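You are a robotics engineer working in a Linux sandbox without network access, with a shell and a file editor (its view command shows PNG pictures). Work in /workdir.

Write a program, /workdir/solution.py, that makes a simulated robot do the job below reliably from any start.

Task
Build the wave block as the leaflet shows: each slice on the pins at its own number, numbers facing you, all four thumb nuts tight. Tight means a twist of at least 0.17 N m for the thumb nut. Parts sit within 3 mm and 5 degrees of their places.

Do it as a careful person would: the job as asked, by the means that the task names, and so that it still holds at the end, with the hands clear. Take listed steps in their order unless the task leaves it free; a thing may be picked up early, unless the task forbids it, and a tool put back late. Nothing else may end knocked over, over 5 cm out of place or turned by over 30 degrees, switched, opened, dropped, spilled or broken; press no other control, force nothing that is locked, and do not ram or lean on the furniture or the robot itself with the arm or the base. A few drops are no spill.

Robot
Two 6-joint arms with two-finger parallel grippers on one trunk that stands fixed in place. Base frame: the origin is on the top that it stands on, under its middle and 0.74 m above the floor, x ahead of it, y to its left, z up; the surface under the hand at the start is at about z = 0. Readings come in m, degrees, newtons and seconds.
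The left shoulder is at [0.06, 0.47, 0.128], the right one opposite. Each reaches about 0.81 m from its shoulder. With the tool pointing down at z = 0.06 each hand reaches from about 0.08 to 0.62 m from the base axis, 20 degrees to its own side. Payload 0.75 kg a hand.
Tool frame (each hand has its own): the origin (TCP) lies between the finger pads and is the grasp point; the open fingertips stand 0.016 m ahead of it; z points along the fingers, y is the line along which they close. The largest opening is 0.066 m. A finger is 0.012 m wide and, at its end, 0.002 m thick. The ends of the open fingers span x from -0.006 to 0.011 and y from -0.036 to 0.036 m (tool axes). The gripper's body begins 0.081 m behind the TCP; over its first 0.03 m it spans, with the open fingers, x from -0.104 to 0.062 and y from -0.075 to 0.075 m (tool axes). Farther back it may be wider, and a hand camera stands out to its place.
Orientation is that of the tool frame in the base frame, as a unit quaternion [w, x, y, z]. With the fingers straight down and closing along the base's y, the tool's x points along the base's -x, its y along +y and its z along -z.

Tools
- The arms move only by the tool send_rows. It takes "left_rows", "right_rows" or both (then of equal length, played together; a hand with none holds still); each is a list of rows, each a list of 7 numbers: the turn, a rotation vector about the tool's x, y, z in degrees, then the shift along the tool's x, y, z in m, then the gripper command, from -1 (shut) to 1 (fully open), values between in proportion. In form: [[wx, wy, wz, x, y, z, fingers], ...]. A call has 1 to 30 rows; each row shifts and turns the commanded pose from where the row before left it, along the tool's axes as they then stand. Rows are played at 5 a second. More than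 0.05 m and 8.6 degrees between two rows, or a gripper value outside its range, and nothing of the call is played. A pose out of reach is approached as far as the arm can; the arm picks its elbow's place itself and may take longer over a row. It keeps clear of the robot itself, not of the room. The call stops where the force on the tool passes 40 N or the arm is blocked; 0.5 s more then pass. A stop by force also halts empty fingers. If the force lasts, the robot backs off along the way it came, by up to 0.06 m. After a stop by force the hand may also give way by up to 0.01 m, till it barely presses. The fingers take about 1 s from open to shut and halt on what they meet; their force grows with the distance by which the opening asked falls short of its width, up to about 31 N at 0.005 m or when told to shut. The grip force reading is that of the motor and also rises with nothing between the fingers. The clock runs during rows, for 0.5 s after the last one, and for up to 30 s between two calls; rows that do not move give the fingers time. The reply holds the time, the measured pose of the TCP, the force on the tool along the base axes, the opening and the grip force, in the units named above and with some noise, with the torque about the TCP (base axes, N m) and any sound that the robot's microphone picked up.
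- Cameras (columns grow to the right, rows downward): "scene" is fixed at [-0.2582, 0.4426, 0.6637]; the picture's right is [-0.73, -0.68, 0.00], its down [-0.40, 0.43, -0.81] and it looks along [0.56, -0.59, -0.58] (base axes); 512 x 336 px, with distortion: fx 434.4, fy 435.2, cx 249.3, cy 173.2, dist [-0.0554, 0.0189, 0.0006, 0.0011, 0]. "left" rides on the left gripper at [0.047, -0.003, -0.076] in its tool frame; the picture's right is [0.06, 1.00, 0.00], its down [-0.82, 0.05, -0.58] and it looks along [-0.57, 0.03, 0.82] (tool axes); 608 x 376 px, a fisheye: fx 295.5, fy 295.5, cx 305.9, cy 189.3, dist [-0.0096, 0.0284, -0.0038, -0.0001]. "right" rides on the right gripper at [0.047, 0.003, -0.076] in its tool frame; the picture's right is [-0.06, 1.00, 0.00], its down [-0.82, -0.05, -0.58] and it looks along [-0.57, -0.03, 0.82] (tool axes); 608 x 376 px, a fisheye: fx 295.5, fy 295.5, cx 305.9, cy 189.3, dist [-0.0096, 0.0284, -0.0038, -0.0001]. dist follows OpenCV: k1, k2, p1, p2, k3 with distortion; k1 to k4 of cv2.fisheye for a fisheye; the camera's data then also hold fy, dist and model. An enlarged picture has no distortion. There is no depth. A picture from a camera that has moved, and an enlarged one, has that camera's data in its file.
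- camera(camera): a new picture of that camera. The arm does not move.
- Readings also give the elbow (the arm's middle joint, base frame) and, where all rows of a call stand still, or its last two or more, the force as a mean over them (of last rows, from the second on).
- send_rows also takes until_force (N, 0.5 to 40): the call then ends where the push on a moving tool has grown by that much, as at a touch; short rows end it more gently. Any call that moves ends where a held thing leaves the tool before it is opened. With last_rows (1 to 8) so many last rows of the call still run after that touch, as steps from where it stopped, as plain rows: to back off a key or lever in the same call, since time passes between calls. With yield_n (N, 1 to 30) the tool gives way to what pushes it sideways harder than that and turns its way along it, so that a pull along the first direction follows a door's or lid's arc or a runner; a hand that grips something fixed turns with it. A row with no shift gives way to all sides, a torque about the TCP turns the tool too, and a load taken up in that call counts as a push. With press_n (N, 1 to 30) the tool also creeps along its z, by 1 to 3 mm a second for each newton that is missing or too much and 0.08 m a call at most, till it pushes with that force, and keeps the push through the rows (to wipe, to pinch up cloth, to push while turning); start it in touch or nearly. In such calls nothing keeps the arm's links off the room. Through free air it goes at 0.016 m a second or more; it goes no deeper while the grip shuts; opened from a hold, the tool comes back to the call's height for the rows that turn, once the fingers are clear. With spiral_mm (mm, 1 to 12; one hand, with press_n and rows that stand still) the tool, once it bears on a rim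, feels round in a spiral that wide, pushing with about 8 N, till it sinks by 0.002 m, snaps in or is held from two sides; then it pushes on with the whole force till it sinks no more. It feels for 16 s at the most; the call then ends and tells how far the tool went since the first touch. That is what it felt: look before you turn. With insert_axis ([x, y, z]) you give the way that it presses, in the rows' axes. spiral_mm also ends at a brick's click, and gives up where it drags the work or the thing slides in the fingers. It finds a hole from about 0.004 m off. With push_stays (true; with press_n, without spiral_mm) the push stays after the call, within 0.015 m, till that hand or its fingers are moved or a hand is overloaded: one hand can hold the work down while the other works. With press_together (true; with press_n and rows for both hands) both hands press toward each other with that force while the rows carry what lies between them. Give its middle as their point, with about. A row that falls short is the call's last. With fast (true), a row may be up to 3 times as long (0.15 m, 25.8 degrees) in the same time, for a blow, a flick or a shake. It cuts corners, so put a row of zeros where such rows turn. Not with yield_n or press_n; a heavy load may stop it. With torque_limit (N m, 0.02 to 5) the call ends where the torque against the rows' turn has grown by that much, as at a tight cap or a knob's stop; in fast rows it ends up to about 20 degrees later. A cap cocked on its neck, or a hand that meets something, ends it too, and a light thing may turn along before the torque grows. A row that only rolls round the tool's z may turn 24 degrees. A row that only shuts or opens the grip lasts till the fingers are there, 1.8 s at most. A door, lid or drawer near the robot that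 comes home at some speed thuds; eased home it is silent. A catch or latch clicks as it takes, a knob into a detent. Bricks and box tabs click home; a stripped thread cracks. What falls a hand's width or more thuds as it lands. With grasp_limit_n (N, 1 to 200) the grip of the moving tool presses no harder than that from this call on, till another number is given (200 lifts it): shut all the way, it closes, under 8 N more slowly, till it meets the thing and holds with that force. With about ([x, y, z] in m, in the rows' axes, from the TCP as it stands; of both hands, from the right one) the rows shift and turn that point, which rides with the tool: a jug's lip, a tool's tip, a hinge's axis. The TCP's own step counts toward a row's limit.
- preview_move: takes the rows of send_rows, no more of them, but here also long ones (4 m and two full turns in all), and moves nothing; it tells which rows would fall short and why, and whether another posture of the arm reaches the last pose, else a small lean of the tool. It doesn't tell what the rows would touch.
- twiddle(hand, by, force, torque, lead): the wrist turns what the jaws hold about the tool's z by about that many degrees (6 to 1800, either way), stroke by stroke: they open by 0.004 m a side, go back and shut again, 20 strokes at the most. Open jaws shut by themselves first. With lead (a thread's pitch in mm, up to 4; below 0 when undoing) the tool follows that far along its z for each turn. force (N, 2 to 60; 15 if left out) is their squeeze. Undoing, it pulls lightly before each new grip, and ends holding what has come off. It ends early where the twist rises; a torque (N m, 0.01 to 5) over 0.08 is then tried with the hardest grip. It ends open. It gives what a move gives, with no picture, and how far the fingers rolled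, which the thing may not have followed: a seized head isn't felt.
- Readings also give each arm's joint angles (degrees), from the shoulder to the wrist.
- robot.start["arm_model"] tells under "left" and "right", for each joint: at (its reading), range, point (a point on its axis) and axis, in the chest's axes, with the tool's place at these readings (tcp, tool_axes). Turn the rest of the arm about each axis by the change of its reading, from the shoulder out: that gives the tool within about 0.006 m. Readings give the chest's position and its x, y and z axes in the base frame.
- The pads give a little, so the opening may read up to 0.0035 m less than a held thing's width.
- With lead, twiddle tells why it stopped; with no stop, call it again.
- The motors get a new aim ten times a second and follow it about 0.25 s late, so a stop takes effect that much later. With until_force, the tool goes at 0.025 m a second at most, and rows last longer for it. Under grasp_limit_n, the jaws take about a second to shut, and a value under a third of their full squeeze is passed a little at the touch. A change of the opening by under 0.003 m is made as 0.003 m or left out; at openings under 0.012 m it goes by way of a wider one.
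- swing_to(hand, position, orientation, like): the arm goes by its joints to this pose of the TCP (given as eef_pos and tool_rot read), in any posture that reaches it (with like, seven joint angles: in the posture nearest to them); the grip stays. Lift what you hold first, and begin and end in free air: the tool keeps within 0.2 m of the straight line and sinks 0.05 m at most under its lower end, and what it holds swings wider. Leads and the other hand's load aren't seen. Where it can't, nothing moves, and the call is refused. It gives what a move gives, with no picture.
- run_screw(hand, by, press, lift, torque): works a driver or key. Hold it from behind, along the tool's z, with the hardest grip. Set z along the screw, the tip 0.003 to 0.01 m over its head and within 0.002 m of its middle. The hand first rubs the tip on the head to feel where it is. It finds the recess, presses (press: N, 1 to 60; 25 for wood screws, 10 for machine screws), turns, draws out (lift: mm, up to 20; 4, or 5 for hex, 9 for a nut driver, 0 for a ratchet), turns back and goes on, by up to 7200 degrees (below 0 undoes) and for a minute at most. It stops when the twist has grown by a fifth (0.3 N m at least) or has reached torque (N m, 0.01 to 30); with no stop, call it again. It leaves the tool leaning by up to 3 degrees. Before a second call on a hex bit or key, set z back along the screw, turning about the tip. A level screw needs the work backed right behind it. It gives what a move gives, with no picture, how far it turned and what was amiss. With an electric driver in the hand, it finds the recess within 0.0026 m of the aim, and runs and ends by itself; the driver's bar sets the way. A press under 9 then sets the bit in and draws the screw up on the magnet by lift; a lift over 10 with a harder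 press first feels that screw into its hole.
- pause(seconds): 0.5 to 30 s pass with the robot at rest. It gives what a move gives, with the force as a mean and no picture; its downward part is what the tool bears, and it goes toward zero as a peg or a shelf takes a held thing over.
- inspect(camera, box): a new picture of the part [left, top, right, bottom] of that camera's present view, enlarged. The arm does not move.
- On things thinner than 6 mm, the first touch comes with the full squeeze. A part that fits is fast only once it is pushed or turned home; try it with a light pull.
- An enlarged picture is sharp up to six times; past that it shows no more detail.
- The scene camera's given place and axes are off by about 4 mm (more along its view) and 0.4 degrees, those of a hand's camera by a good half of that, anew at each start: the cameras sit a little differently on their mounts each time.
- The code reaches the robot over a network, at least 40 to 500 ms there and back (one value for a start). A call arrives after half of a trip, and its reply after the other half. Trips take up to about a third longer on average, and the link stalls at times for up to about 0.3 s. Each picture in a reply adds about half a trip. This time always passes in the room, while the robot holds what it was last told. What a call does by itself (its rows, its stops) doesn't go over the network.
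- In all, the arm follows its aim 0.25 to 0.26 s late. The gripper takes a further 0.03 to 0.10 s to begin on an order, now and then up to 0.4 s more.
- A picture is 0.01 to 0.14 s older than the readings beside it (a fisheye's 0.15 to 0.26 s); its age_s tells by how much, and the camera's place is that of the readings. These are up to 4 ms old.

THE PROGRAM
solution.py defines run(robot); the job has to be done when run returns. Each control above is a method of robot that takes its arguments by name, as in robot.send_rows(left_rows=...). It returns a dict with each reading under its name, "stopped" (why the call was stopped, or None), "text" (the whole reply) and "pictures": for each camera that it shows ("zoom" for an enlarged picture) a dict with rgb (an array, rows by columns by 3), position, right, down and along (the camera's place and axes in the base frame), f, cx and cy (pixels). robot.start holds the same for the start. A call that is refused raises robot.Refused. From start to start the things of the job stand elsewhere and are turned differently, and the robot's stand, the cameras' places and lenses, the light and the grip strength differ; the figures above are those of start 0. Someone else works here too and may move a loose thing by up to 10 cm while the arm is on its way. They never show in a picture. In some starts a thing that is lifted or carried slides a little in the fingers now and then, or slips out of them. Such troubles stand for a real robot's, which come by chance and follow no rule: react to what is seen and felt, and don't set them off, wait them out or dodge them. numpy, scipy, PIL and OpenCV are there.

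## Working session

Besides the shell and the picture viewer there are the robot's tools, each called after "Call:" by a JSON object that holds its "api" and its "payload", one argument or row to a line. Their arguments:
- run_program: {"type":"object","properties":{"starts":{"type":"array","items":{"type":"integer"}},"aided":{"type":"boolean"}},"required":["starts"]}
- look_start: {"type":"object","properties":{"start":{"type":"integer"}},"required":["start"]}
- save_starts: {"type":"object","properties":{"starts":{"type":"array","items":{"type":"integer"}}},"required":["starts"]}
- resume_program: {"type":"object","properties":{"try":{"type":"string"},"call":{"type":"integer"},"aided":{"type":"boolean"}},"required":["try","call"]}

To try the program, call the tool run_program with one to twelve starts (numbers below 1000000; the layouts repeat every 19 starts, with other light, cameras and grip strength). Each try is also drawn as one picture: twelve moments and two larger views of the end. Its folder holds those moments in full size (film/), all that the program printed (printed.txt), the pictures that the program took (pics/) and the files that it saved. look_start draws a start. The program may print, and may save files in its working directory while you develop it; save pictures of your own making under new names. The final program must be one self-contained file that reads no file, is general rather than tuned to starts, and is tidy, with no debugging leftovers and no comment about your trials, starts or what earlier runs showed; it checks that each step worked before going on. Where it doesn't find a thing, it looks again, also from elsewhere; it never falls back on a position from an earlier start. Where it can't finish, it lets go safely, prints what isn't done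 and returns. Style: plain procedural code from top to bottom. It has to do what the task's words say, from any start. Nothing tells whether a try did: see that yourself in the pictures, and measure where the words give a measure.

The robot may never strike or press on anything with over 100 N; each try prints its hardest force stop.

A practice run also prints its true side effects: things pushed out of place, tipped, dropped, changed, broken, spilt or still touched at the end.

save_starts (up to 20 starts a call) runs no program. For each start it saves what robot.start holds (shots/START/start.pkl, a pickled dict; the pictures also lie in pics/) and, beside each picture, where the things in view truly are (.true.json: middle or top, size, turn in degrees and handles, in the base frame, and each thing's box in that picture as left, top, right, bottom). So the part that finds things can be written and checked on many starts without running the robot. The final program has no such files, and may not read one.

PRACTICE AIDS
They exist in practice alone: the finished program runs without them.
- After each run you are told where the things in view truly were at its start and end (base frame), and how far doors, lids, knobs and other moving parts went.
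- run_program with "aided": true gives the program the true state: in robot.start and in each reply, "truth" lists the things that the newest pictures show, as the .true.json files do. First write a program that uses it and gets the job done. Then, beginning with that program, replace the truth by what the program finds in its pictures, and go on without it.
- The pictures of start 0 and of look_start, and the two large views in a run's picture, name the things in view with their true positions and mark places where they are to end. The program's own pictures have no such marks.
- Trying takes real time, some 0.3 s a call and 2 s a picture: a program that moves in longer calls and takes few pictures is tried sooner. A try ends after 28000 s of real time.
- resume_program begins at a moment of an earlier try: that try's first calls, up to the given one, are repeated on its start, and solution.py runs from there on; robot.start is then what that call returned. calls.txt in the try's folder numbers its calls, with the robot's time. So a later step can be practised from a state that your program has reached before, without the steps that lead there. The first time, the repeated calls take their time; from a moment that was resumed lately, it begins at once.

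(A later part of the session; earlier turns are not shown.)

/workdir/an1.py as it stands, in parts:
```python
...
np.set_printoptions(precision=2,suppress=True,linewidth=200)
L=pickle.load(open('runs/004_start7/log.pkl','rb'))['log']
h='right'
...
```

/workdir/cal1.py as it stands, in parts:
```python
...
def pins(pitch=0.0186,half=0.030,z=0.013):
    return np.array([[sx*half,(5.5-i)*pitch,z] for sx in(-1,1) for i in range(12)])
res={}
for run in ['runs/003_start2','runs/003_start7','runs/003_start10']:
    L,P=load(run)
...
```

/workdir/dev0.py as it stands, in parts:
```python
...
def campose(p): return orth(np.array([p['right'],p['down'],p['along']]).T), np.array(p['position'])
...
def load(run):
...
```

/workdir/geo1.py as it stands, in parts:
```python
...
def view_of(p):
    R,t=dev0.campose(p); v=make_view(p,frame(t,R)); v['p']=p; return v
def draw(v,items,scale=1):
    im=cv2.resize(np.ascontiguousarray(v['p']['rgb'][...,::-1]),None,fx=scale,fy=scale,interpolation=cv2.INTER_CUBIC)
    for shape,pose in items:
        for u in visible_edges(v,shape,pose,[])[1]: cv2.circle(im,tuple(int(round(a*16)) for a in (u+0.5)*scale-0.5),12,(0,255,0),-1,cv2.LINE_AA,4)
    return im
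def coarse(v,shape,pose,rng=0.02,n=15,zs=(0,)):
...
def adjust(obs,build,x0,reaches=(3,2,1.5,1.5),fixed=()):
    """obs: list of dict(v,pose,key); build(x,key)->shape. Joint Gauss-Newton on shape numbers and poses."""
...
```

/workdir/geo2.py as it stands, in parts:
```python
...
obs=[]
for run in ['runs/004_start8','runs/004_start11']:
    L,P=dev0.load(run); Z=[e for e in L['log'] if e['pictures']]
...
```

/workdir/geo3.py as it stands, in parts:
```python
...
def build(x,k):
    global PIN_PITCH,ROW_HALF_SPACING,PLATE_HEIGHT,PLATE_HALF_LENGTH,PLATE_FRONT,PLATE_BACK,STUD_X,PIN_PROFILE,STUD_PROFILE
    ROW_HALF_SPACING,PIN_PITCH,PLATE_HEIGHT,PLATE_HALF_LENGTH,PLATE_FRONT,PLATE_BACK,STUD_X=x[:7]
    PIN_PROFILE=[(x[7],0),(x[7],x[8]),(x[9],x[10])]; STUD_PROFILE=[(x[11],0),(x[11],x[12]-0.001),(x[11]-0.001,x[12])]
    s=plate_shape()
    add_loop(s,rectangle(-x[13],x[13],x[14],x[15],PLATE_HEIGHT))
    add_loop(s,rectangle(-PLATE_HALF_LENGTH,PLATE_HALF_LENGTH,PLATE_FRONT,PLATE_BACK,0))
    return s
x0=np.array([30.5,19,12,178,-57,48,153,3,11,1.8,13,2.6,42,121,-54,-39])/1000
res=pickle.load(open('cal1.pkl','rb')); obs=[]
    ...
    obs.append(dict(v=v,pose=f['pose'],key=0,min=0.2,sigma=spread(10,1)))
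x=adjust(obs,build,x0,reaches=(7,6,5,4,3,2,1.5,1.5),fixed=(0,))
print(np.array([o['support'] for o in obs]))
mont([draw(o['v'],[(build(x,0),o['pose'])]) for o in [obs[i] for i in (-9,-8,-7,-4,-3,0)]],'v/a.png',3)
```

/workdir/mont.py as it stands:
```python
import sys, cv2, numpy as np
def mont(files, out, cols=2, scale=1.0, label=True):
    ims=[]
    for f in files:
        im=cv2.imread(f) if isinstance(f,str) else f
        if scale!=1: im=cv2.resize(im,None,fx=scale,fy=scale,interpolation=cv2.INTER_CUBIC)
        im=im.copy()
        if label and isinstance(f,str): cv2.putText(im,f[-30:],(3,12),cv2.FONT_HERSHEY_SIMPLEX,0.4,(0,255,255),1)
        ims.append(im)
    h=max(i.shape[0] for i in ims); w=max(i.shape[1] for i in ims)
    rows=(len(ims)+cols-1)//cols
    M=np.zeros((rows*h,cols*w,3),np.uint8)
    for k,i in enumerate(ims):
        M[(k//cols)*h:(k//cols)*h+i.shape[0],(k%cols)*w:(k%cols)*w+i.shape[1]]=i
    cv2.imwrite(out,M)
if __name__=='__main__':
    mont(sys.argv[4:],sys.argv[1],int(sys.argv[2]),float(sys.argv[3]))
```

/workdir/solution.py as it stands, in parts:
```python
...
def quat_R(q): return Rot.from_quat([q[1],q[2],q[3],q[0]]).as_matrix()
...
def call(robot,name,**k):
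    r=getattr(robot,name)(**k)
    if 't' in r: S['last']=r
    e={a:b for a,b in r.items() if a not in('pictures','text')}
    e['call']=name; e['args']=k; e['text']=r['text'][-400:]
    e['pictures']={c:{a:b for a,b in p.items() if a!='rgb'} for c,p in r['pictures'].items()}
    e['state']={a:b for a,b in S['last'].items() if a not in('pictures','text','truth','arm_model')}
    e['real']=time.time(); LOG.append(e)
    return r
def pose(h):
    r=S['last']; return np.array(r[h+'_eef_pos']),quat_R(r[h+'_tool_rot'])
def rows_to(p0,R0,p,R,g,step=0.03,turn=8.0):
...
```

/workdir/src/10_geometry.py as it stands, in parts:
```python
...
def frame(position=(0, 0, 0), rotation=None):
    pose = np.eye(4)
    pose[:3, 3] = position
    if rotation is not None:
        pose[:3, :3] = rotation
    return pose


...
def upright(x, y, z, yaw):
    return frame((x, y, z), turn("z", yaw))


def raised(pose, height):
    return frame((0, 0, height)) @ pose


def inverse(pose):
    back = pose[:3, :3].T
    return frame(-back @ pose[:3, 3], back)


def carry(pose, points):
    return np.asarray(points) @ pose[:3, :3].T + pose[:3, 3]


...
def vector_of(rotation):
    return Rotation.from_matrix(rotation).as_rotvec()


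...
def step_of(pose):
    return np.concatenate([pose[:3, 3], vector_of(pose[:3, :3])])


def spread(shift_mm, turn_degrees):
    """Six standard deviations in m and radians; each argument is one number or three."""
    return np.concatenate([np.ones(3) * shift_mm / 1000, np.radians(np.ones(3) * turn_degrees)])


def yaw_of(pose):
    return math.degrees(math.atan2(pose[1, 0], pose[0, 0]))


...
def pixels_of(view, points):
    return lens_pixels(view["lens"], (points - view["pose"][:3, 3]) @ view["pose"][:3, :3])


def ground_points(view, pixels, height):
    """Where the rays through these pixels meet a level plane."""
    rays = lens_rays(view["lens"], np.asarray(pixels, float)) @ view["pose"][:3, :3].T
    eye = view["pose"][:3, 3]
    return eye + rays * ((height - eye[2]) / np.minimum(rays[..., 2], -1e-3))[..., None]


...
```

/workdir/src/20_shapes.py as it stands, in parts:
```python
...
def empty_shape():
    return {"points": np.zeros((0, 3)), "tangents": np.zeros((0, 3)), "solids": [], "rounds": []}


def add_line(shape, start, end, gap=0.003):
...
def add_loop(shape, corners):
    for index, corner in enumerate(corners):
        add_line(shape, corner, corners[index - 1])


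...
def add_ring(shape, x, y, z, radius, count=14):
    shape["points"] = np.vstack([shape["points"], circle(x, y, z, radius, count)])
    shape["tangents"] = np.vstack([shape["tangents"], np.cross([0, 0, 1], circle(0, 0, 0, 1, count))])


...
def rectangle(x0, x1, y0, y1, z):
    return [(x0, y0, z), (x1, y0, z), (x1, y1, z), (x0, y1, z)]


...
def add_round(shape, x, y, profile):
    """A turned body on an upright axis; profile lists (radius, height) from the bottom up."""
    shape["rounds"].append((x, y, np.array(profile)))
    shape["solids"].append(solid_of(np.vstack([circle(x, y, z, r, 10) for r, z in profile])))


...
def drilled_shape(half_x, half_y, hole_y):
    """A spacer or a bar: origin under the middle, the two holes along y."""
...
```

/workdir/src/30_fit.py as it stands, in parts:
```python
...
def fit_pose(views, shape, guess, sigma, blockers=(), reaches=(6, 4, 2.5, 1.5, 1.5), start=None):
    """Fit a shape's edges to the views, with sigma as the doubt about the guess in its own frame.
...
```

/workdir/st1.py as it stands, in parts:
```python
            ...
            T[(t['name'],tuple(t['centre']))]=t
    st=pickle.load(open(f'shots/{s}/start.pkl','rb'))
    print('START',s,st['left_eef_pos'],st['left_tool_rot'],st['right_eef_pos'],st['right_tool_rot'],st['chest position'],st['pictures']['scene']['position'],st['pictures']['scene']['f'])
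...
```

View /workdir/v/a.png

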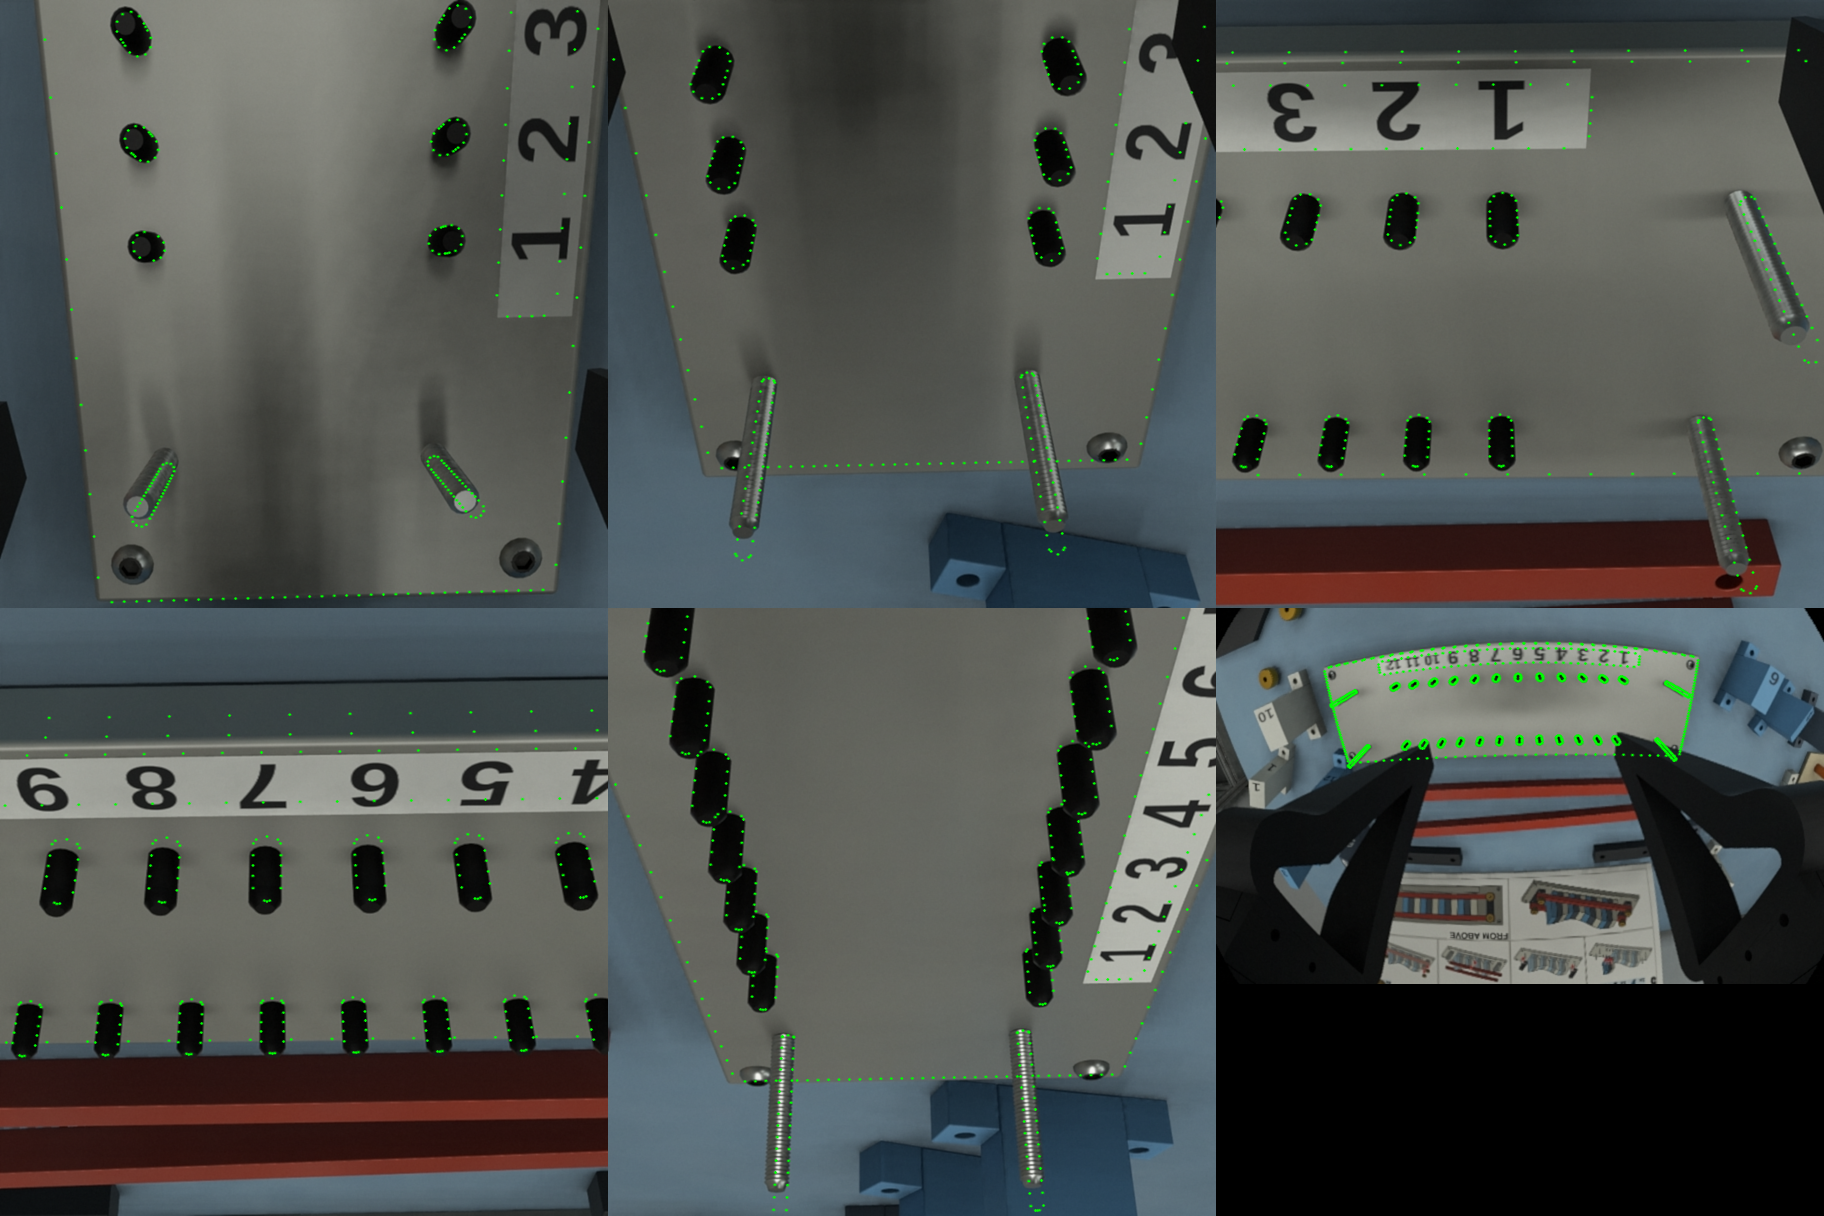

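```bash
cd /workdir; python3 - <<'EOF'
s=open('geo3.py').read()
s=s.replace("x0=np.array([30.5,19,12,178,-57,48,153,3,11,1.8,13,2.6,42,121,-54,-39])/1000","x0=np.array([30.5,19,12,185,-62,49,152,3,10.3,1.8,12,3,41,120,-59,-43])/1000")
s=s.replace("x=adjust(obs,build,x0,reaches=(7,6,5,4,3,2,1.5,1.5),fixed=(0,))","""obs=obs[:12:3]+obs[-9:]
S=build(x0,0); S['rounds']=pins['rounds']
for o in obs:
    o['pose']=max((fit_pose([o['v']],S,T,spread(10,2),reaches=(4,3,2,1.5)) for T in [o['pose']]+coarse(o['v'],S,o['pose'],0.006,7,zs=(-0.004,0,0.004))),key=lambda f:f['support'])['pose']
x=adjust(obs,build,x0,reaches=(2,2,1.5,1,1,1),fixed=(0,))""")
s=s.replace("(-9,-8,-7,-4,-3,0)]],'v/a.png',3)","(-9,-8,-7,-4,-3,-5)]],'v/a.png',3,0.8)")
open('geo3.py','w').write(s)
EOF
time python3 geo3.py
```

```text
13 med 0.54 [ 30.5   19.    13.18 184.4  -61.81  48.78 151.64   2.93  10.17   1.7   11.91   2.83  40.93 120.07 -58.99 -42.98]
13 med 0.35 [ 30.5   19.01  13.52 184.18 -61.76  48.71 151.42   2.92  10.14   1.69  11.9    2.75  41.01 120.11 -59.01 -42.99]
13 med 0.3 [ 30.5   19.01  13.55 184.08 -61.78  48.69 151.33   2.93  10.14   1.7   11.89   2.73  41.08 120.13 -59.02 -43.  ]
13 med 0.26 [ 30.5   19.01  13.49 183.95 -61.82  48.68 151.31   2.93  10.15   1.71  11.88   2.73  41.02 120.11 -59.03 -43.01]
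13 med 0.24 [ 30.5   19.01  13.44 183.85 -61.85  48.68 151.29   2.93  10.16   1.72  11.88   2.73  41.02 120.09 -59.03 -43.01]
13 med 0.22 [ 30.5   19.01  13.41 183.78 -61.87  48.68 151.29   2.93  10.17   1.72  11.88   2.73  41.02 120.08 -59.03 -43.01]
[0.61 0.56 0.65 0.5  0.72 0.79 0.74 0.73 0.64 0.96 0.84 0.82 0.6 ]
real	0m17.161s
user	0m16.622s
sys	0m0.374s
```

View /workdir/v/a.png

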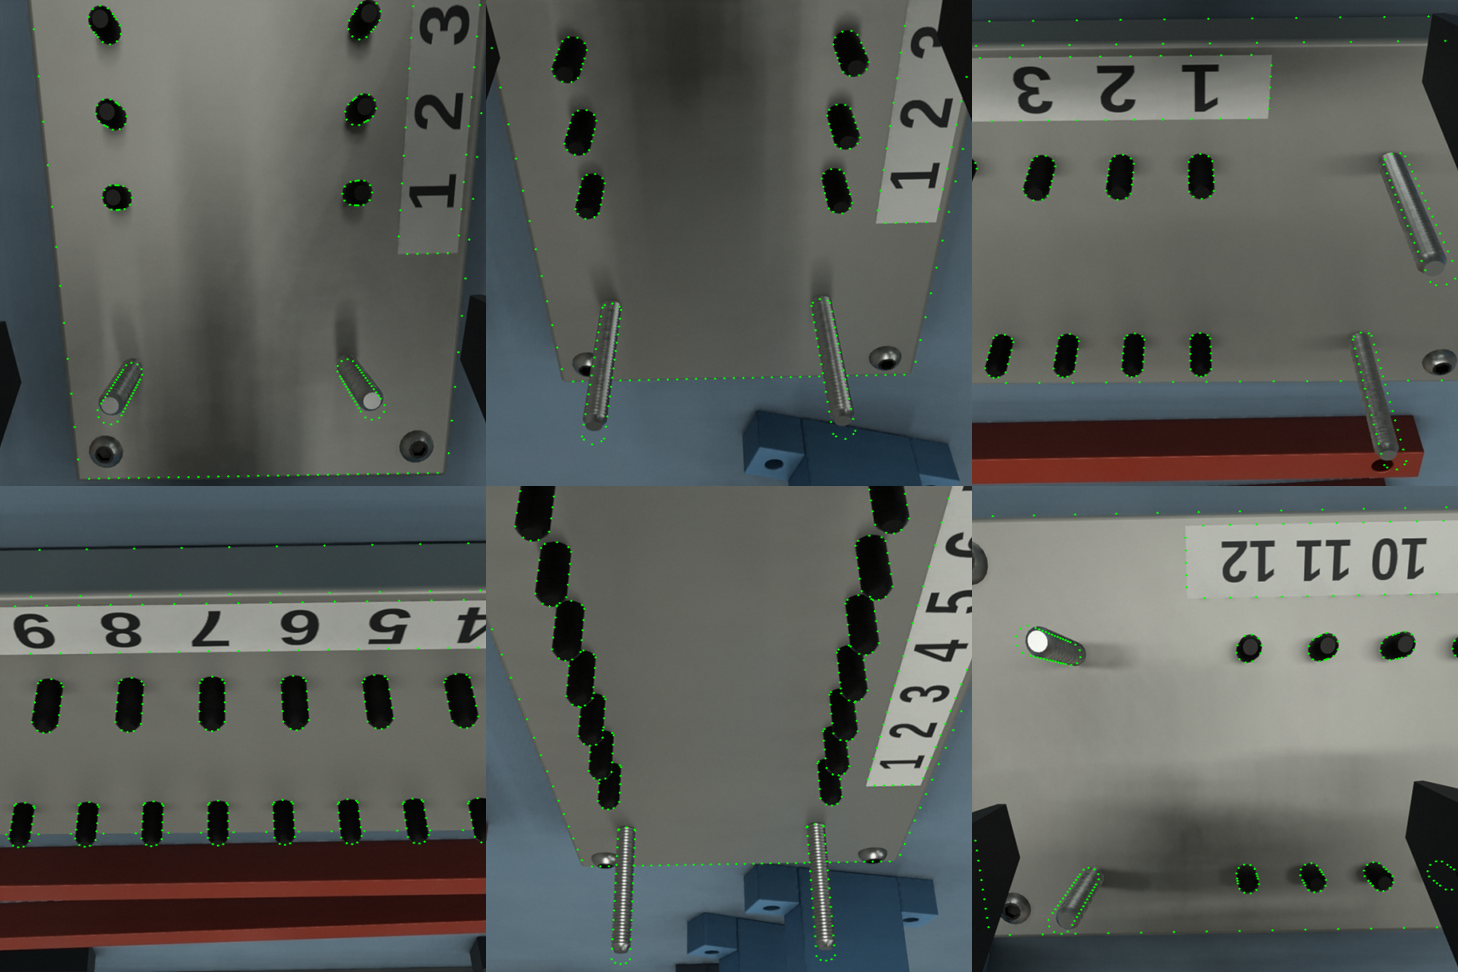

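```bash
cd /workdir; python3 - <<'EOF'
import pickle
for run in ['004_start7','004_start8','003_start2']:
    L=pickle.load(open(f'runs/{run}/log.pkl','rb'))['log']
    seen=set()
    for e in L:
        for t in e.get('truth') or []:
            k=(t['name'],tuple(t['size']))
            if k not in seen and t['name'] not in('contour slice',): seen.add(k); print(run,t)
s=open('geo3.py').read()
s=s.replace("[30.5,19,12,185,-62,49,152,3,10.3,1.8,12,3,41,120,-59,-43]","[30.5,19,13.5,184,-62,48.7,151,3,10.2,1.7,12,2.9,38.5,120,-59,-43]").replace("    add_loop(s,rectangle(-x[13]","    for a in (-1,1):\n        for b in (-1,1): add_ring(s,a*STUD_X,b*ROW_HALF_SPACING,PLATE_HEIGHT+x[12],0.002)\n    add_loop(s,rectangle(-x[13]").replace("obs=obs[:12:3]+obs[-9:]","obs=obs[-9:]")
open('geo3.py','w').write(s)
EOF
python3 geo3.py
cat > geo4.py <<'EOF'
exec(open('geo1.py').read())
from mont import mont
FOOT_HEIGHT=0.015
def build(x,k):
    global STUD_HOLE_RADIUS,FOOT_HEIGHT
    if k=='spacer': STUD_HOLE_RADIUS=x[0]; FOOT_HEIGHT=x[1]; return drilled_shape(x[2],x[3],x[4])
    STUD_HOLE_RADIUS=x[5]; FOOT_HEIGHT=x[6]; return drilled_shape(x[7],x[8],x[9])
x0=np.array([3.4,15,11,41,30.5,3.5,15,7,163,151])/1000
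L,P=dev0.load('runs/005_start2'); obs=[]
for i,k,T0 in [(9,'spacer',upright(0.474,-0.258,0,0)),(10,'spacer',upright(0.474,-0.258,0,0)),(11,'bar',upright(0.368,-0.129,0,1)),(12,'bar',upright(0.368,-0.129,0,1)),(12,'bar',upright(0.415,-0.133,0,5)),(11,'bar',upright(0.415,-0.133,0,5))]:
    v=view_of(P[i]); S=build(x0,k); T0=raised(T0,0.004)
    f=max((fit_pose([v],S,T,spread(10,1),reaches=(6,4,3,2,1.5)) for T in coarse(v,S,T0,0.016,17)),key=lambda f:f['support'])
    obs.append(dict(v=v,pose=f['pose'],key=k,sigma=spread(10,0.5),min=0.3))
x=adjust(obs,build,x0,reaches=(2,1.5,1,1),fixed=(4,9,7))
print(np.array([o['support'] for o in obs]))
ims=[draw(o['v'],[(build(x,o['key']),o['pose'])]) for o in obs[:4]]
L,P=dev0.load('runs/004_start8')
for n,b in (('008',(20,280,190,450)),('018',(430,250,600,420))):
    p=[p for p in P if p['file'].endswith(n+'_zoom.png')][0]; ims.append(cv2.resize(np.ascontiguousarray(p['rgb'][b[1]:b[3],b[0]:b[2],::-1]),(600,600),interpolation=cv2.INTER_CUBIC))
mont(ims,'v/a.png',3,0.7)
EOF
python3 geo4.py
```

```text
004_start7 {'name': 'spacer block', 'centre': [0.471, -0.078, 0.008], 'size': [0.022, 0.082, 0.015], 'yaw': 12.0, 'tilt': 0, 'foot_top_z': [0.0, 0.015]}
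004_start7 {'name': 'clamp bar', 'centre': [0.358, -0.167, 0.008], 'size': [0.326, 0.014, 0.015], 'yaw': -87.0, 'tilt': 0, 'foot_top_z': [0.0, 0.015]}
004_start8 {'name': 'spacer block', 'centre': [0.427, -0.108, 0.008], 'size': [0.022, 0.082, 0.015], 'yaw': -8.0, 'tilt': 0, 'foot_top_z': [0.0, 0.015]}
004_start8 {'name': 'clamp bar', 'centre': [0.382, -0.12, 0.008], 'size': [0.326, 0.014, 0.015], 'yaw': -89.0, 'tilt': 0, 'foot_top_z': [0.0, 0.015]}
003_start2 {'name': 'spacer block', 'centre': [0.471, 0.001, 0.008], 'size': [0.022, 0.082, 0.015], 'yaw': 3.0, 'tilt': 0, 'foot_top_z': [0.0, 0.015]}
003_start2 {'name': 'clamp bar', 'centre': [0.368, -0.129, 0.008], 'size': [0.326, 0.014, 0.015], 'yaw': -89.0, 'tilt': 0, 'foot_top_z': [0.0, 0.015]}
9 med 0.43 [ 30.5   19.02  13.42 183.96 -61.95  48.7  150.7    2.94  10.21   1.73  11.88   2.83  38.29 120.17 -59.05 -43.01]
9 med 0.37 [ 30.5   19.02  13.43 183.83 -61.94  48.7  150.39   2.94  10.19   1.75  11.85   2.85  38.18 120.2  -59.05 -43.01]
9 med 0.22 [ 30.5   19.01  13.4  183.63 -61.92  48.69 150.2    2.94  10.18   1.75  11.84   2.91  38.12 120.14 -59.04 -43.  ]
9 med 0.19 [ 30.5   19.01  13.38 183.58 -61.93  48.69 150.13   2.94  10.18   1.74  11.84   2.95  38.12 120.11 -59.03 -43.  ]
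9 med 0.16 [ 30.5   19.01  13.38 183.57 -61.92  48.68 150.09   2.94  10.18   1.74  11.85   2.97  38.13 120.09 -59.02 -43.  ]
9 med 0.15 [ 30.5   19.01  13.38 183.57 -61.92  48.68 150.08   2.94  10.18   1.73  11.85   2.97  38.14 120.09 -59.02 -43.  ]
[0.91 0.85 0.92 0.92 0.8  0.96 0.87 0.81 0.59]
6 med 0.36 [  3.52  14.81  10.86  40.92  30.5    3.52  14.8    7.   163.25 151.  ]
6 med 0.28 [  3.54  14.77  10.84  40.88  30.5    3.55  14.73   7.   163.38 151.  ]
6 med 0.24 [  3.54  14.77  10.83  40.87  30.5    3.59  14.7    7.   163.51 151.  ]
6 med 0.19 [  3.54  14.76  10.83  40.86  30.5    3.64  14.65   7.   163.62 151.  ]
[0.94 0.98 0.79 0.78 0.87 0.77]
```

View /workdir/v/a.png

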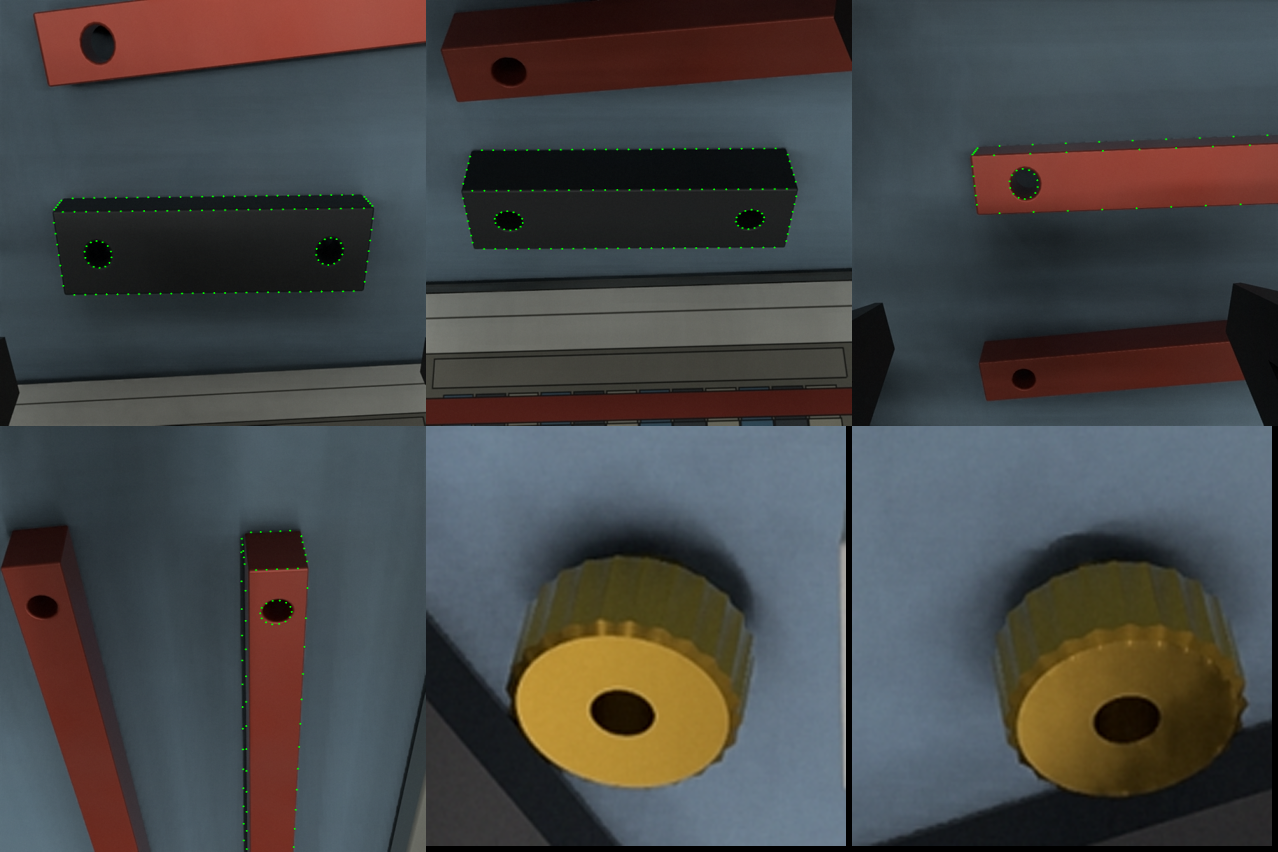

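```bash
cd /workdir
cat > geo5.py <<'EOF'
exec(open('geo1.py').read())
from mont import mont
ims=[]
for s in range(0,19,2):
    st=pickle.load(open(f'shots/{s}/start.pkl','rb'))
    for h in ('left','right'):
        p=st['pictures'][h]; R,t=dev0.campose(p); T=frame(st[h+'_eef_pos'],dev0.quat_R(st[h+'_tool_rot']))
        M=inverse(T)@frame(t,R)
        if s<6: print(s,h,M[:3,3]*1000,np.degrees(vector_of(M[:3,:3])),p['f'],p['fy'],p['cx'],p['cy'],p['dist'])
        if h=='right' and s<12:
            im=np.ascontiguousarray(p['rgb'][...,::-1]); ims.append(cv2.resize(im[100:200,170:450],None,fx=2,fy=2,interpolation=cv2.INTER_CUBIC))
mont(ims,'v/b.png',3)
L,P=dev0.load('runs/005_start2')
ims=[]
for p in P[-6:]:
    im=(255*(p['rgb'][...,::-1]/255.)**0.55).astype(np.uint8).copy(); cv2.putText(im,str(p['state']['right_finger_gap']),(250,20),0,0.6,(0,255,255),1); ims.append(im)
mont(ims,'v/a.png',3)
EOF
python3 geo5.py
```

```text
0 left [ 47.55  -1.99 -75.11] [-28.12 -26.58  83.6 ] 295.5 295.5 305.9 189.3 [-0.01  0.03 -0.   -0.  ]
0 right [ 47.95   2.24 -75.43] [-27.01 -28.61  90.31] 295.5 295.5 305.9 189.3 [-0.01  0.03 -0.   -0.  ]
2 left [ 47.01  -3.61 -75.53] [-28.05 -26.46  83.68] 295.5 295.5 305.9 189.3 [-0.01  0.03 -0.   -0.  ]
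2 right [ 45.85   3.54 -75.75] [-26.75 -28.6   90.27] 295.5 295.5 305.9 189.3 [-0.01  0.03 -0.   -0.  ]
4 left [ 46.45  -3.44 -75.38] [-27.97 -26.48  83.67] 295.5 295.5 305.9 189.3 [-0.01  0.03 -0.   -0.  ]
4 right [ 46.29   3.78 -75.95] [-26.81 -28.5   90.29] 295.5 295.5 305.9 189.3 [-0.01  0.03 -0.   -0.  ]
```

View /workdir/v/a.png

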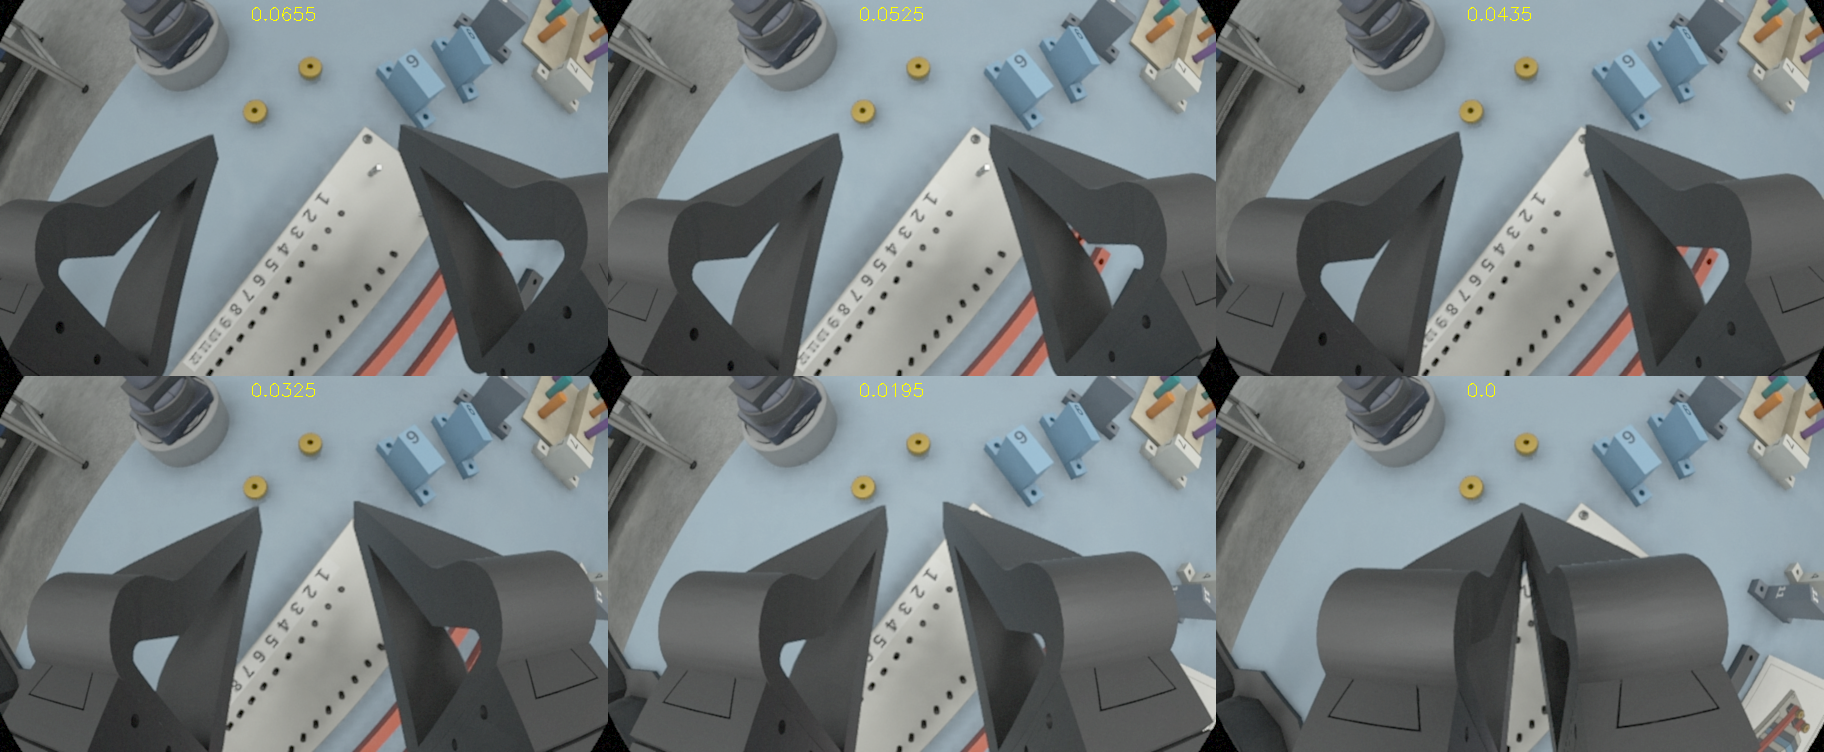

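View /workdir/v/b.png

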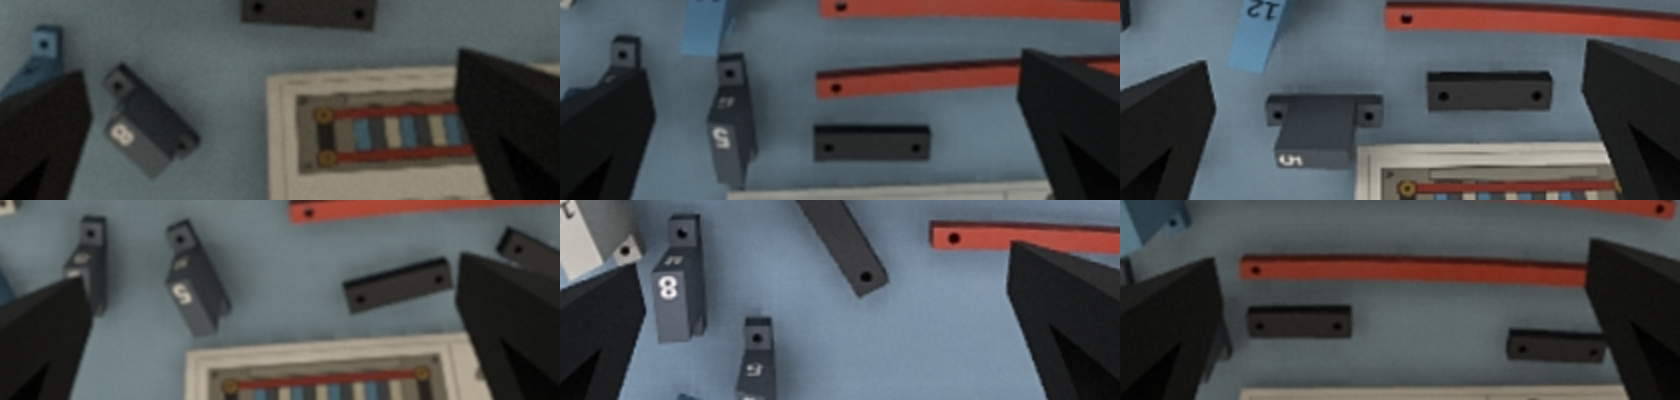

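```bash
cd /workdir; cat > geo6.py <<'EOF'
exec(open('geo1.py').read())
from mont import mont
def build(x,gap):
    s=empty_shape()
    for sg in (-1,1):
        A,B,C,D=[np.array([x[3*i],sg*(x[3*i+1]+gap/2),x[3*i+2]]) for i in range(4)]
        add_line(s,A,B,0.001); add_line(s,A,C,0.002); add_line(s,B,D,0.003)
    return s
x0=np.array([4.5,0.5,16,-4.5,0,16,16,19,-22,-22,6,-35])/1000
obs=[]
def add(p,st,h,T0=None):
    v=view_of(p); T=frame(st[h+'_eef_pos'],dev0.quat_R(st[h+'_tool_rot'])); obs.append(dict(v=v,pose=T,T0=T,key=st[h+'_finger_gap'],sigma=spread(1.5,0.3),min=0.25))
for s in range(19):
    st=pickle.load(open(f'shots/{s}/start.pkl','rb'))
    for h in ('left','right'): add(st['pictures'][h],st,h)
L,P=dev0.load('runs/005_start2')
for p in P[-6:-1]: add(p,p['state'],'right')
# triangulate from hand-picked pixels
def tri(uvs,sg):
    o0,o1=obs[-5],obs[-1]
    def f(X): return np.concatenate([pixels_of(o['v'],carry(o['T0'],X*[1,sg,1]+[0,sg*o['key']/2,0]))-u for o,u in zip((o0,o1),uvs)])
    r=least_squares(f,[0,0,0.]); return r.x
for n,u in (('A-',[(213,135),(276,130)]),('B-',[(218,158),(279,153)])): print(n,tri(np.array(u),-1)*1000)
for n,u in (('A+',[(401,125),(336,126)]),('B+',[(399,148),(336,150)])): print(n,tri(np.array(u),1)*1000)
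mont([draw(o['v'],[(build(x0,o['key']),o['pose'])]) for o in (obs[0],obs[-5],obs[-1])],'v/a.png',3)
def fp(views,shape,guess,sigma,reaches,_f=fit_pose):
    o=[o for o in obs if o['v'] is views[0]][0]; return _f(views,shape,o['T0'],sigma,reaches=reaches,start=guess)
fit_pose=fp
x=adjust(obs,build,x0,reaches=(12,10,8,6,4,3,2,1.5,1.5),fixed=(8,11))
D=np.array([step_of(inverse(o['T0'])@o['pose']) for o in obs]); D[:,:3]*=1000; D[:,3:]*=57.3
print(D[:38].mean(0),D[:38].std(0)); print(D[-5:]); print(np.array([o['support'] for o in obs]))
mont([draw(o['v'],[(build(x,o['key']),o['pose'])]) for o in (obs[0],obs[-5],obs[-1])],'v/a.png',3)
EOF
python3 geo6.py
cat > geo7.py <<'EOF'
exec(open('geo1.py').read())
from mont import mont
def build(x,k):
    s=empty_shape(); add_ring(s,0,0,0.016,x[0],20); add_ring(s,0,0,0.016,x[1],36); add_round(s,0,0,[(x[2],x[3]),(x[2],x[4])]); return s
x0=np.array([3,10,10.8,2,15])/1000
G=pickle.load(open('geo2.pkl','rb')); obs=[]
for p,T,k,sup in G:
    v=view_of(p); v['pose']=upright(0,0,0,yaw_of(T))@inverse(T)@v['pose']
    im=v['image']; m=((im[...,0]>1.8*im[...,2])&(im[...,0]>120)&(im[...,1]>0.6*im[...,0])).astype(np.uint8)
    n,lab,st,cen=cv2.connectedComponentsWithStats(m)
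    for i in range(1,n):
        if st[i,4]>2500 and st[i,0]>15 and st[i,1]>40 and st[i,0]+st[i,2]<im.shape[1]-15 and st[i,1]+st[i,3]<im.shape[0]-15:
            X=ground_points(v,cen[i],0.016); T0=upright(X[0],X[1],0,0)
            f=fit_pose([v],build(x0,0),T0,spread((3,3,0.01),0.01),reaches=(3,2,1.5))
            if f['support']>0.4: obs.append(dict(v=v,pose=f['pose'],key=0,sigma=spread((3,3,0.005),0.01),min=0.3))
x=adjust(obs,build,x0,reaches=(3,2,2,1.5,1))
mont([cv2.getRectSubPix(draw(o['v'],[(build(x,0),o['pose'])],2),(300,300),tuple(2*pixels_of(o['v'],o['pose'][:3,3]+[0,0,0.008]))) for o in obs[:6]],'v/b.png',6)
EOF
python3 geo7.py; python3 -c "
from mont import *; mont([cv2.imread('v/a.png'),cv2.imread('v/b.png')],'v/a.png',1)"
```

```text
A- [ 6.5  -0.42 18.29]
B- [-2.48 -0.59 17.65]
A+ [ 7.03  1.6  17.26]
B+ [-1.71  1.41 16.39]
38 med 1.25 [  6.69   0.34  16.63  -3.17   0.01  15.69  15.02  16.65 -22.   -21.57   5.18 -35.  ]
43 med 0.26 [  6.94   0.32  16.8   -3.07  -0.01  16.02  14.55  17.89 -22.   -21.56   5.11 -35.  ]
43 med 0.15 [  6.97   0.31  16.92  -3.06  -0.01  16.22  14.51  18.04 -22.   -21.64   5.13 -35.  ]
43 med 0.12 [  6.94   0.33  17.07  -3.08   0.    16.33  14.49  18.17 -22.   -21.74   5.17 -35.  ]
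43 med 0.09 [  6.89   0.36  17.23  -3.11   0.02  16.42  14.48  18.23 -22.   -21.85   5.22 -35.  ]
43 med 0.08 [  6.84   0.4   17.36  -3.15   0.05  16.53  14.48  18.27 -22.   -21.95   5.26 -35.  ]
43 med 0.08 [  6.8    0.43  17.47  -3.18   0.06  16.57  14.5   18.19 -22.   -22.01   5.29 -35.  ]
43 med 0.07 [  6.77   0.45  17.55  -3.2    0.07  16.61  14.53  18.08 -22.   -22.05   5.31 -35.  ]
43 med 0.07 [  6.74   0.47  17.62  -3.23   0.09  16.67  14.56  17.98 -22.   -22.07   5.32 -35.  ]
[ 1.61 -0.15  0.84  0.05  0.    0.02] [1.45 1.56 1.69 0.18 0.13 0.14]
[[ 0.7   0.89  0.55 -0.14 -0.07  0.05]
 [ 0.67  0.88  0.7  -0.17 -0.05 -0.  ]
 [ 0.66  0.95  0.7  -0.15 -0.03 -0.05]
 [ 0.54  0.96  1.05 -0.18 -0.06 -0.09]
 [ 0.26  0.84  1.97 -0.14 -0.08 -0.18]]
[0.92 0.95 0.96 0.96 0.99 0.91 0.98 0.95 0.95 0.98 0.96 0.95 0.94 0.96 0.98 0.92 0.97 0.95 0.98 0.98 0.98 0.91 0.97 0.93 0.97 0.93 0.99 0.93 0.96 0.97 0.98 0.9  0.97 0.9  0.96 0.97 0.96 0.9  0.99
 0.99 0.95 0.98 0.95]
3 med 1.94 [ 3.17 10.61 10.79  3.05 15.94]
3 med 1.03 [ 3.28 10.96 10.84  3.58 16.18]
3 med 0.35 [ 3.28 11.01 10.89  3.91 16.14]
3 med 0.25 [ 3.3  11.02 10.92  4.07 16.12]
3 med 0.21 [ 3.3  11.01 10.94  4.14 16.09]
```

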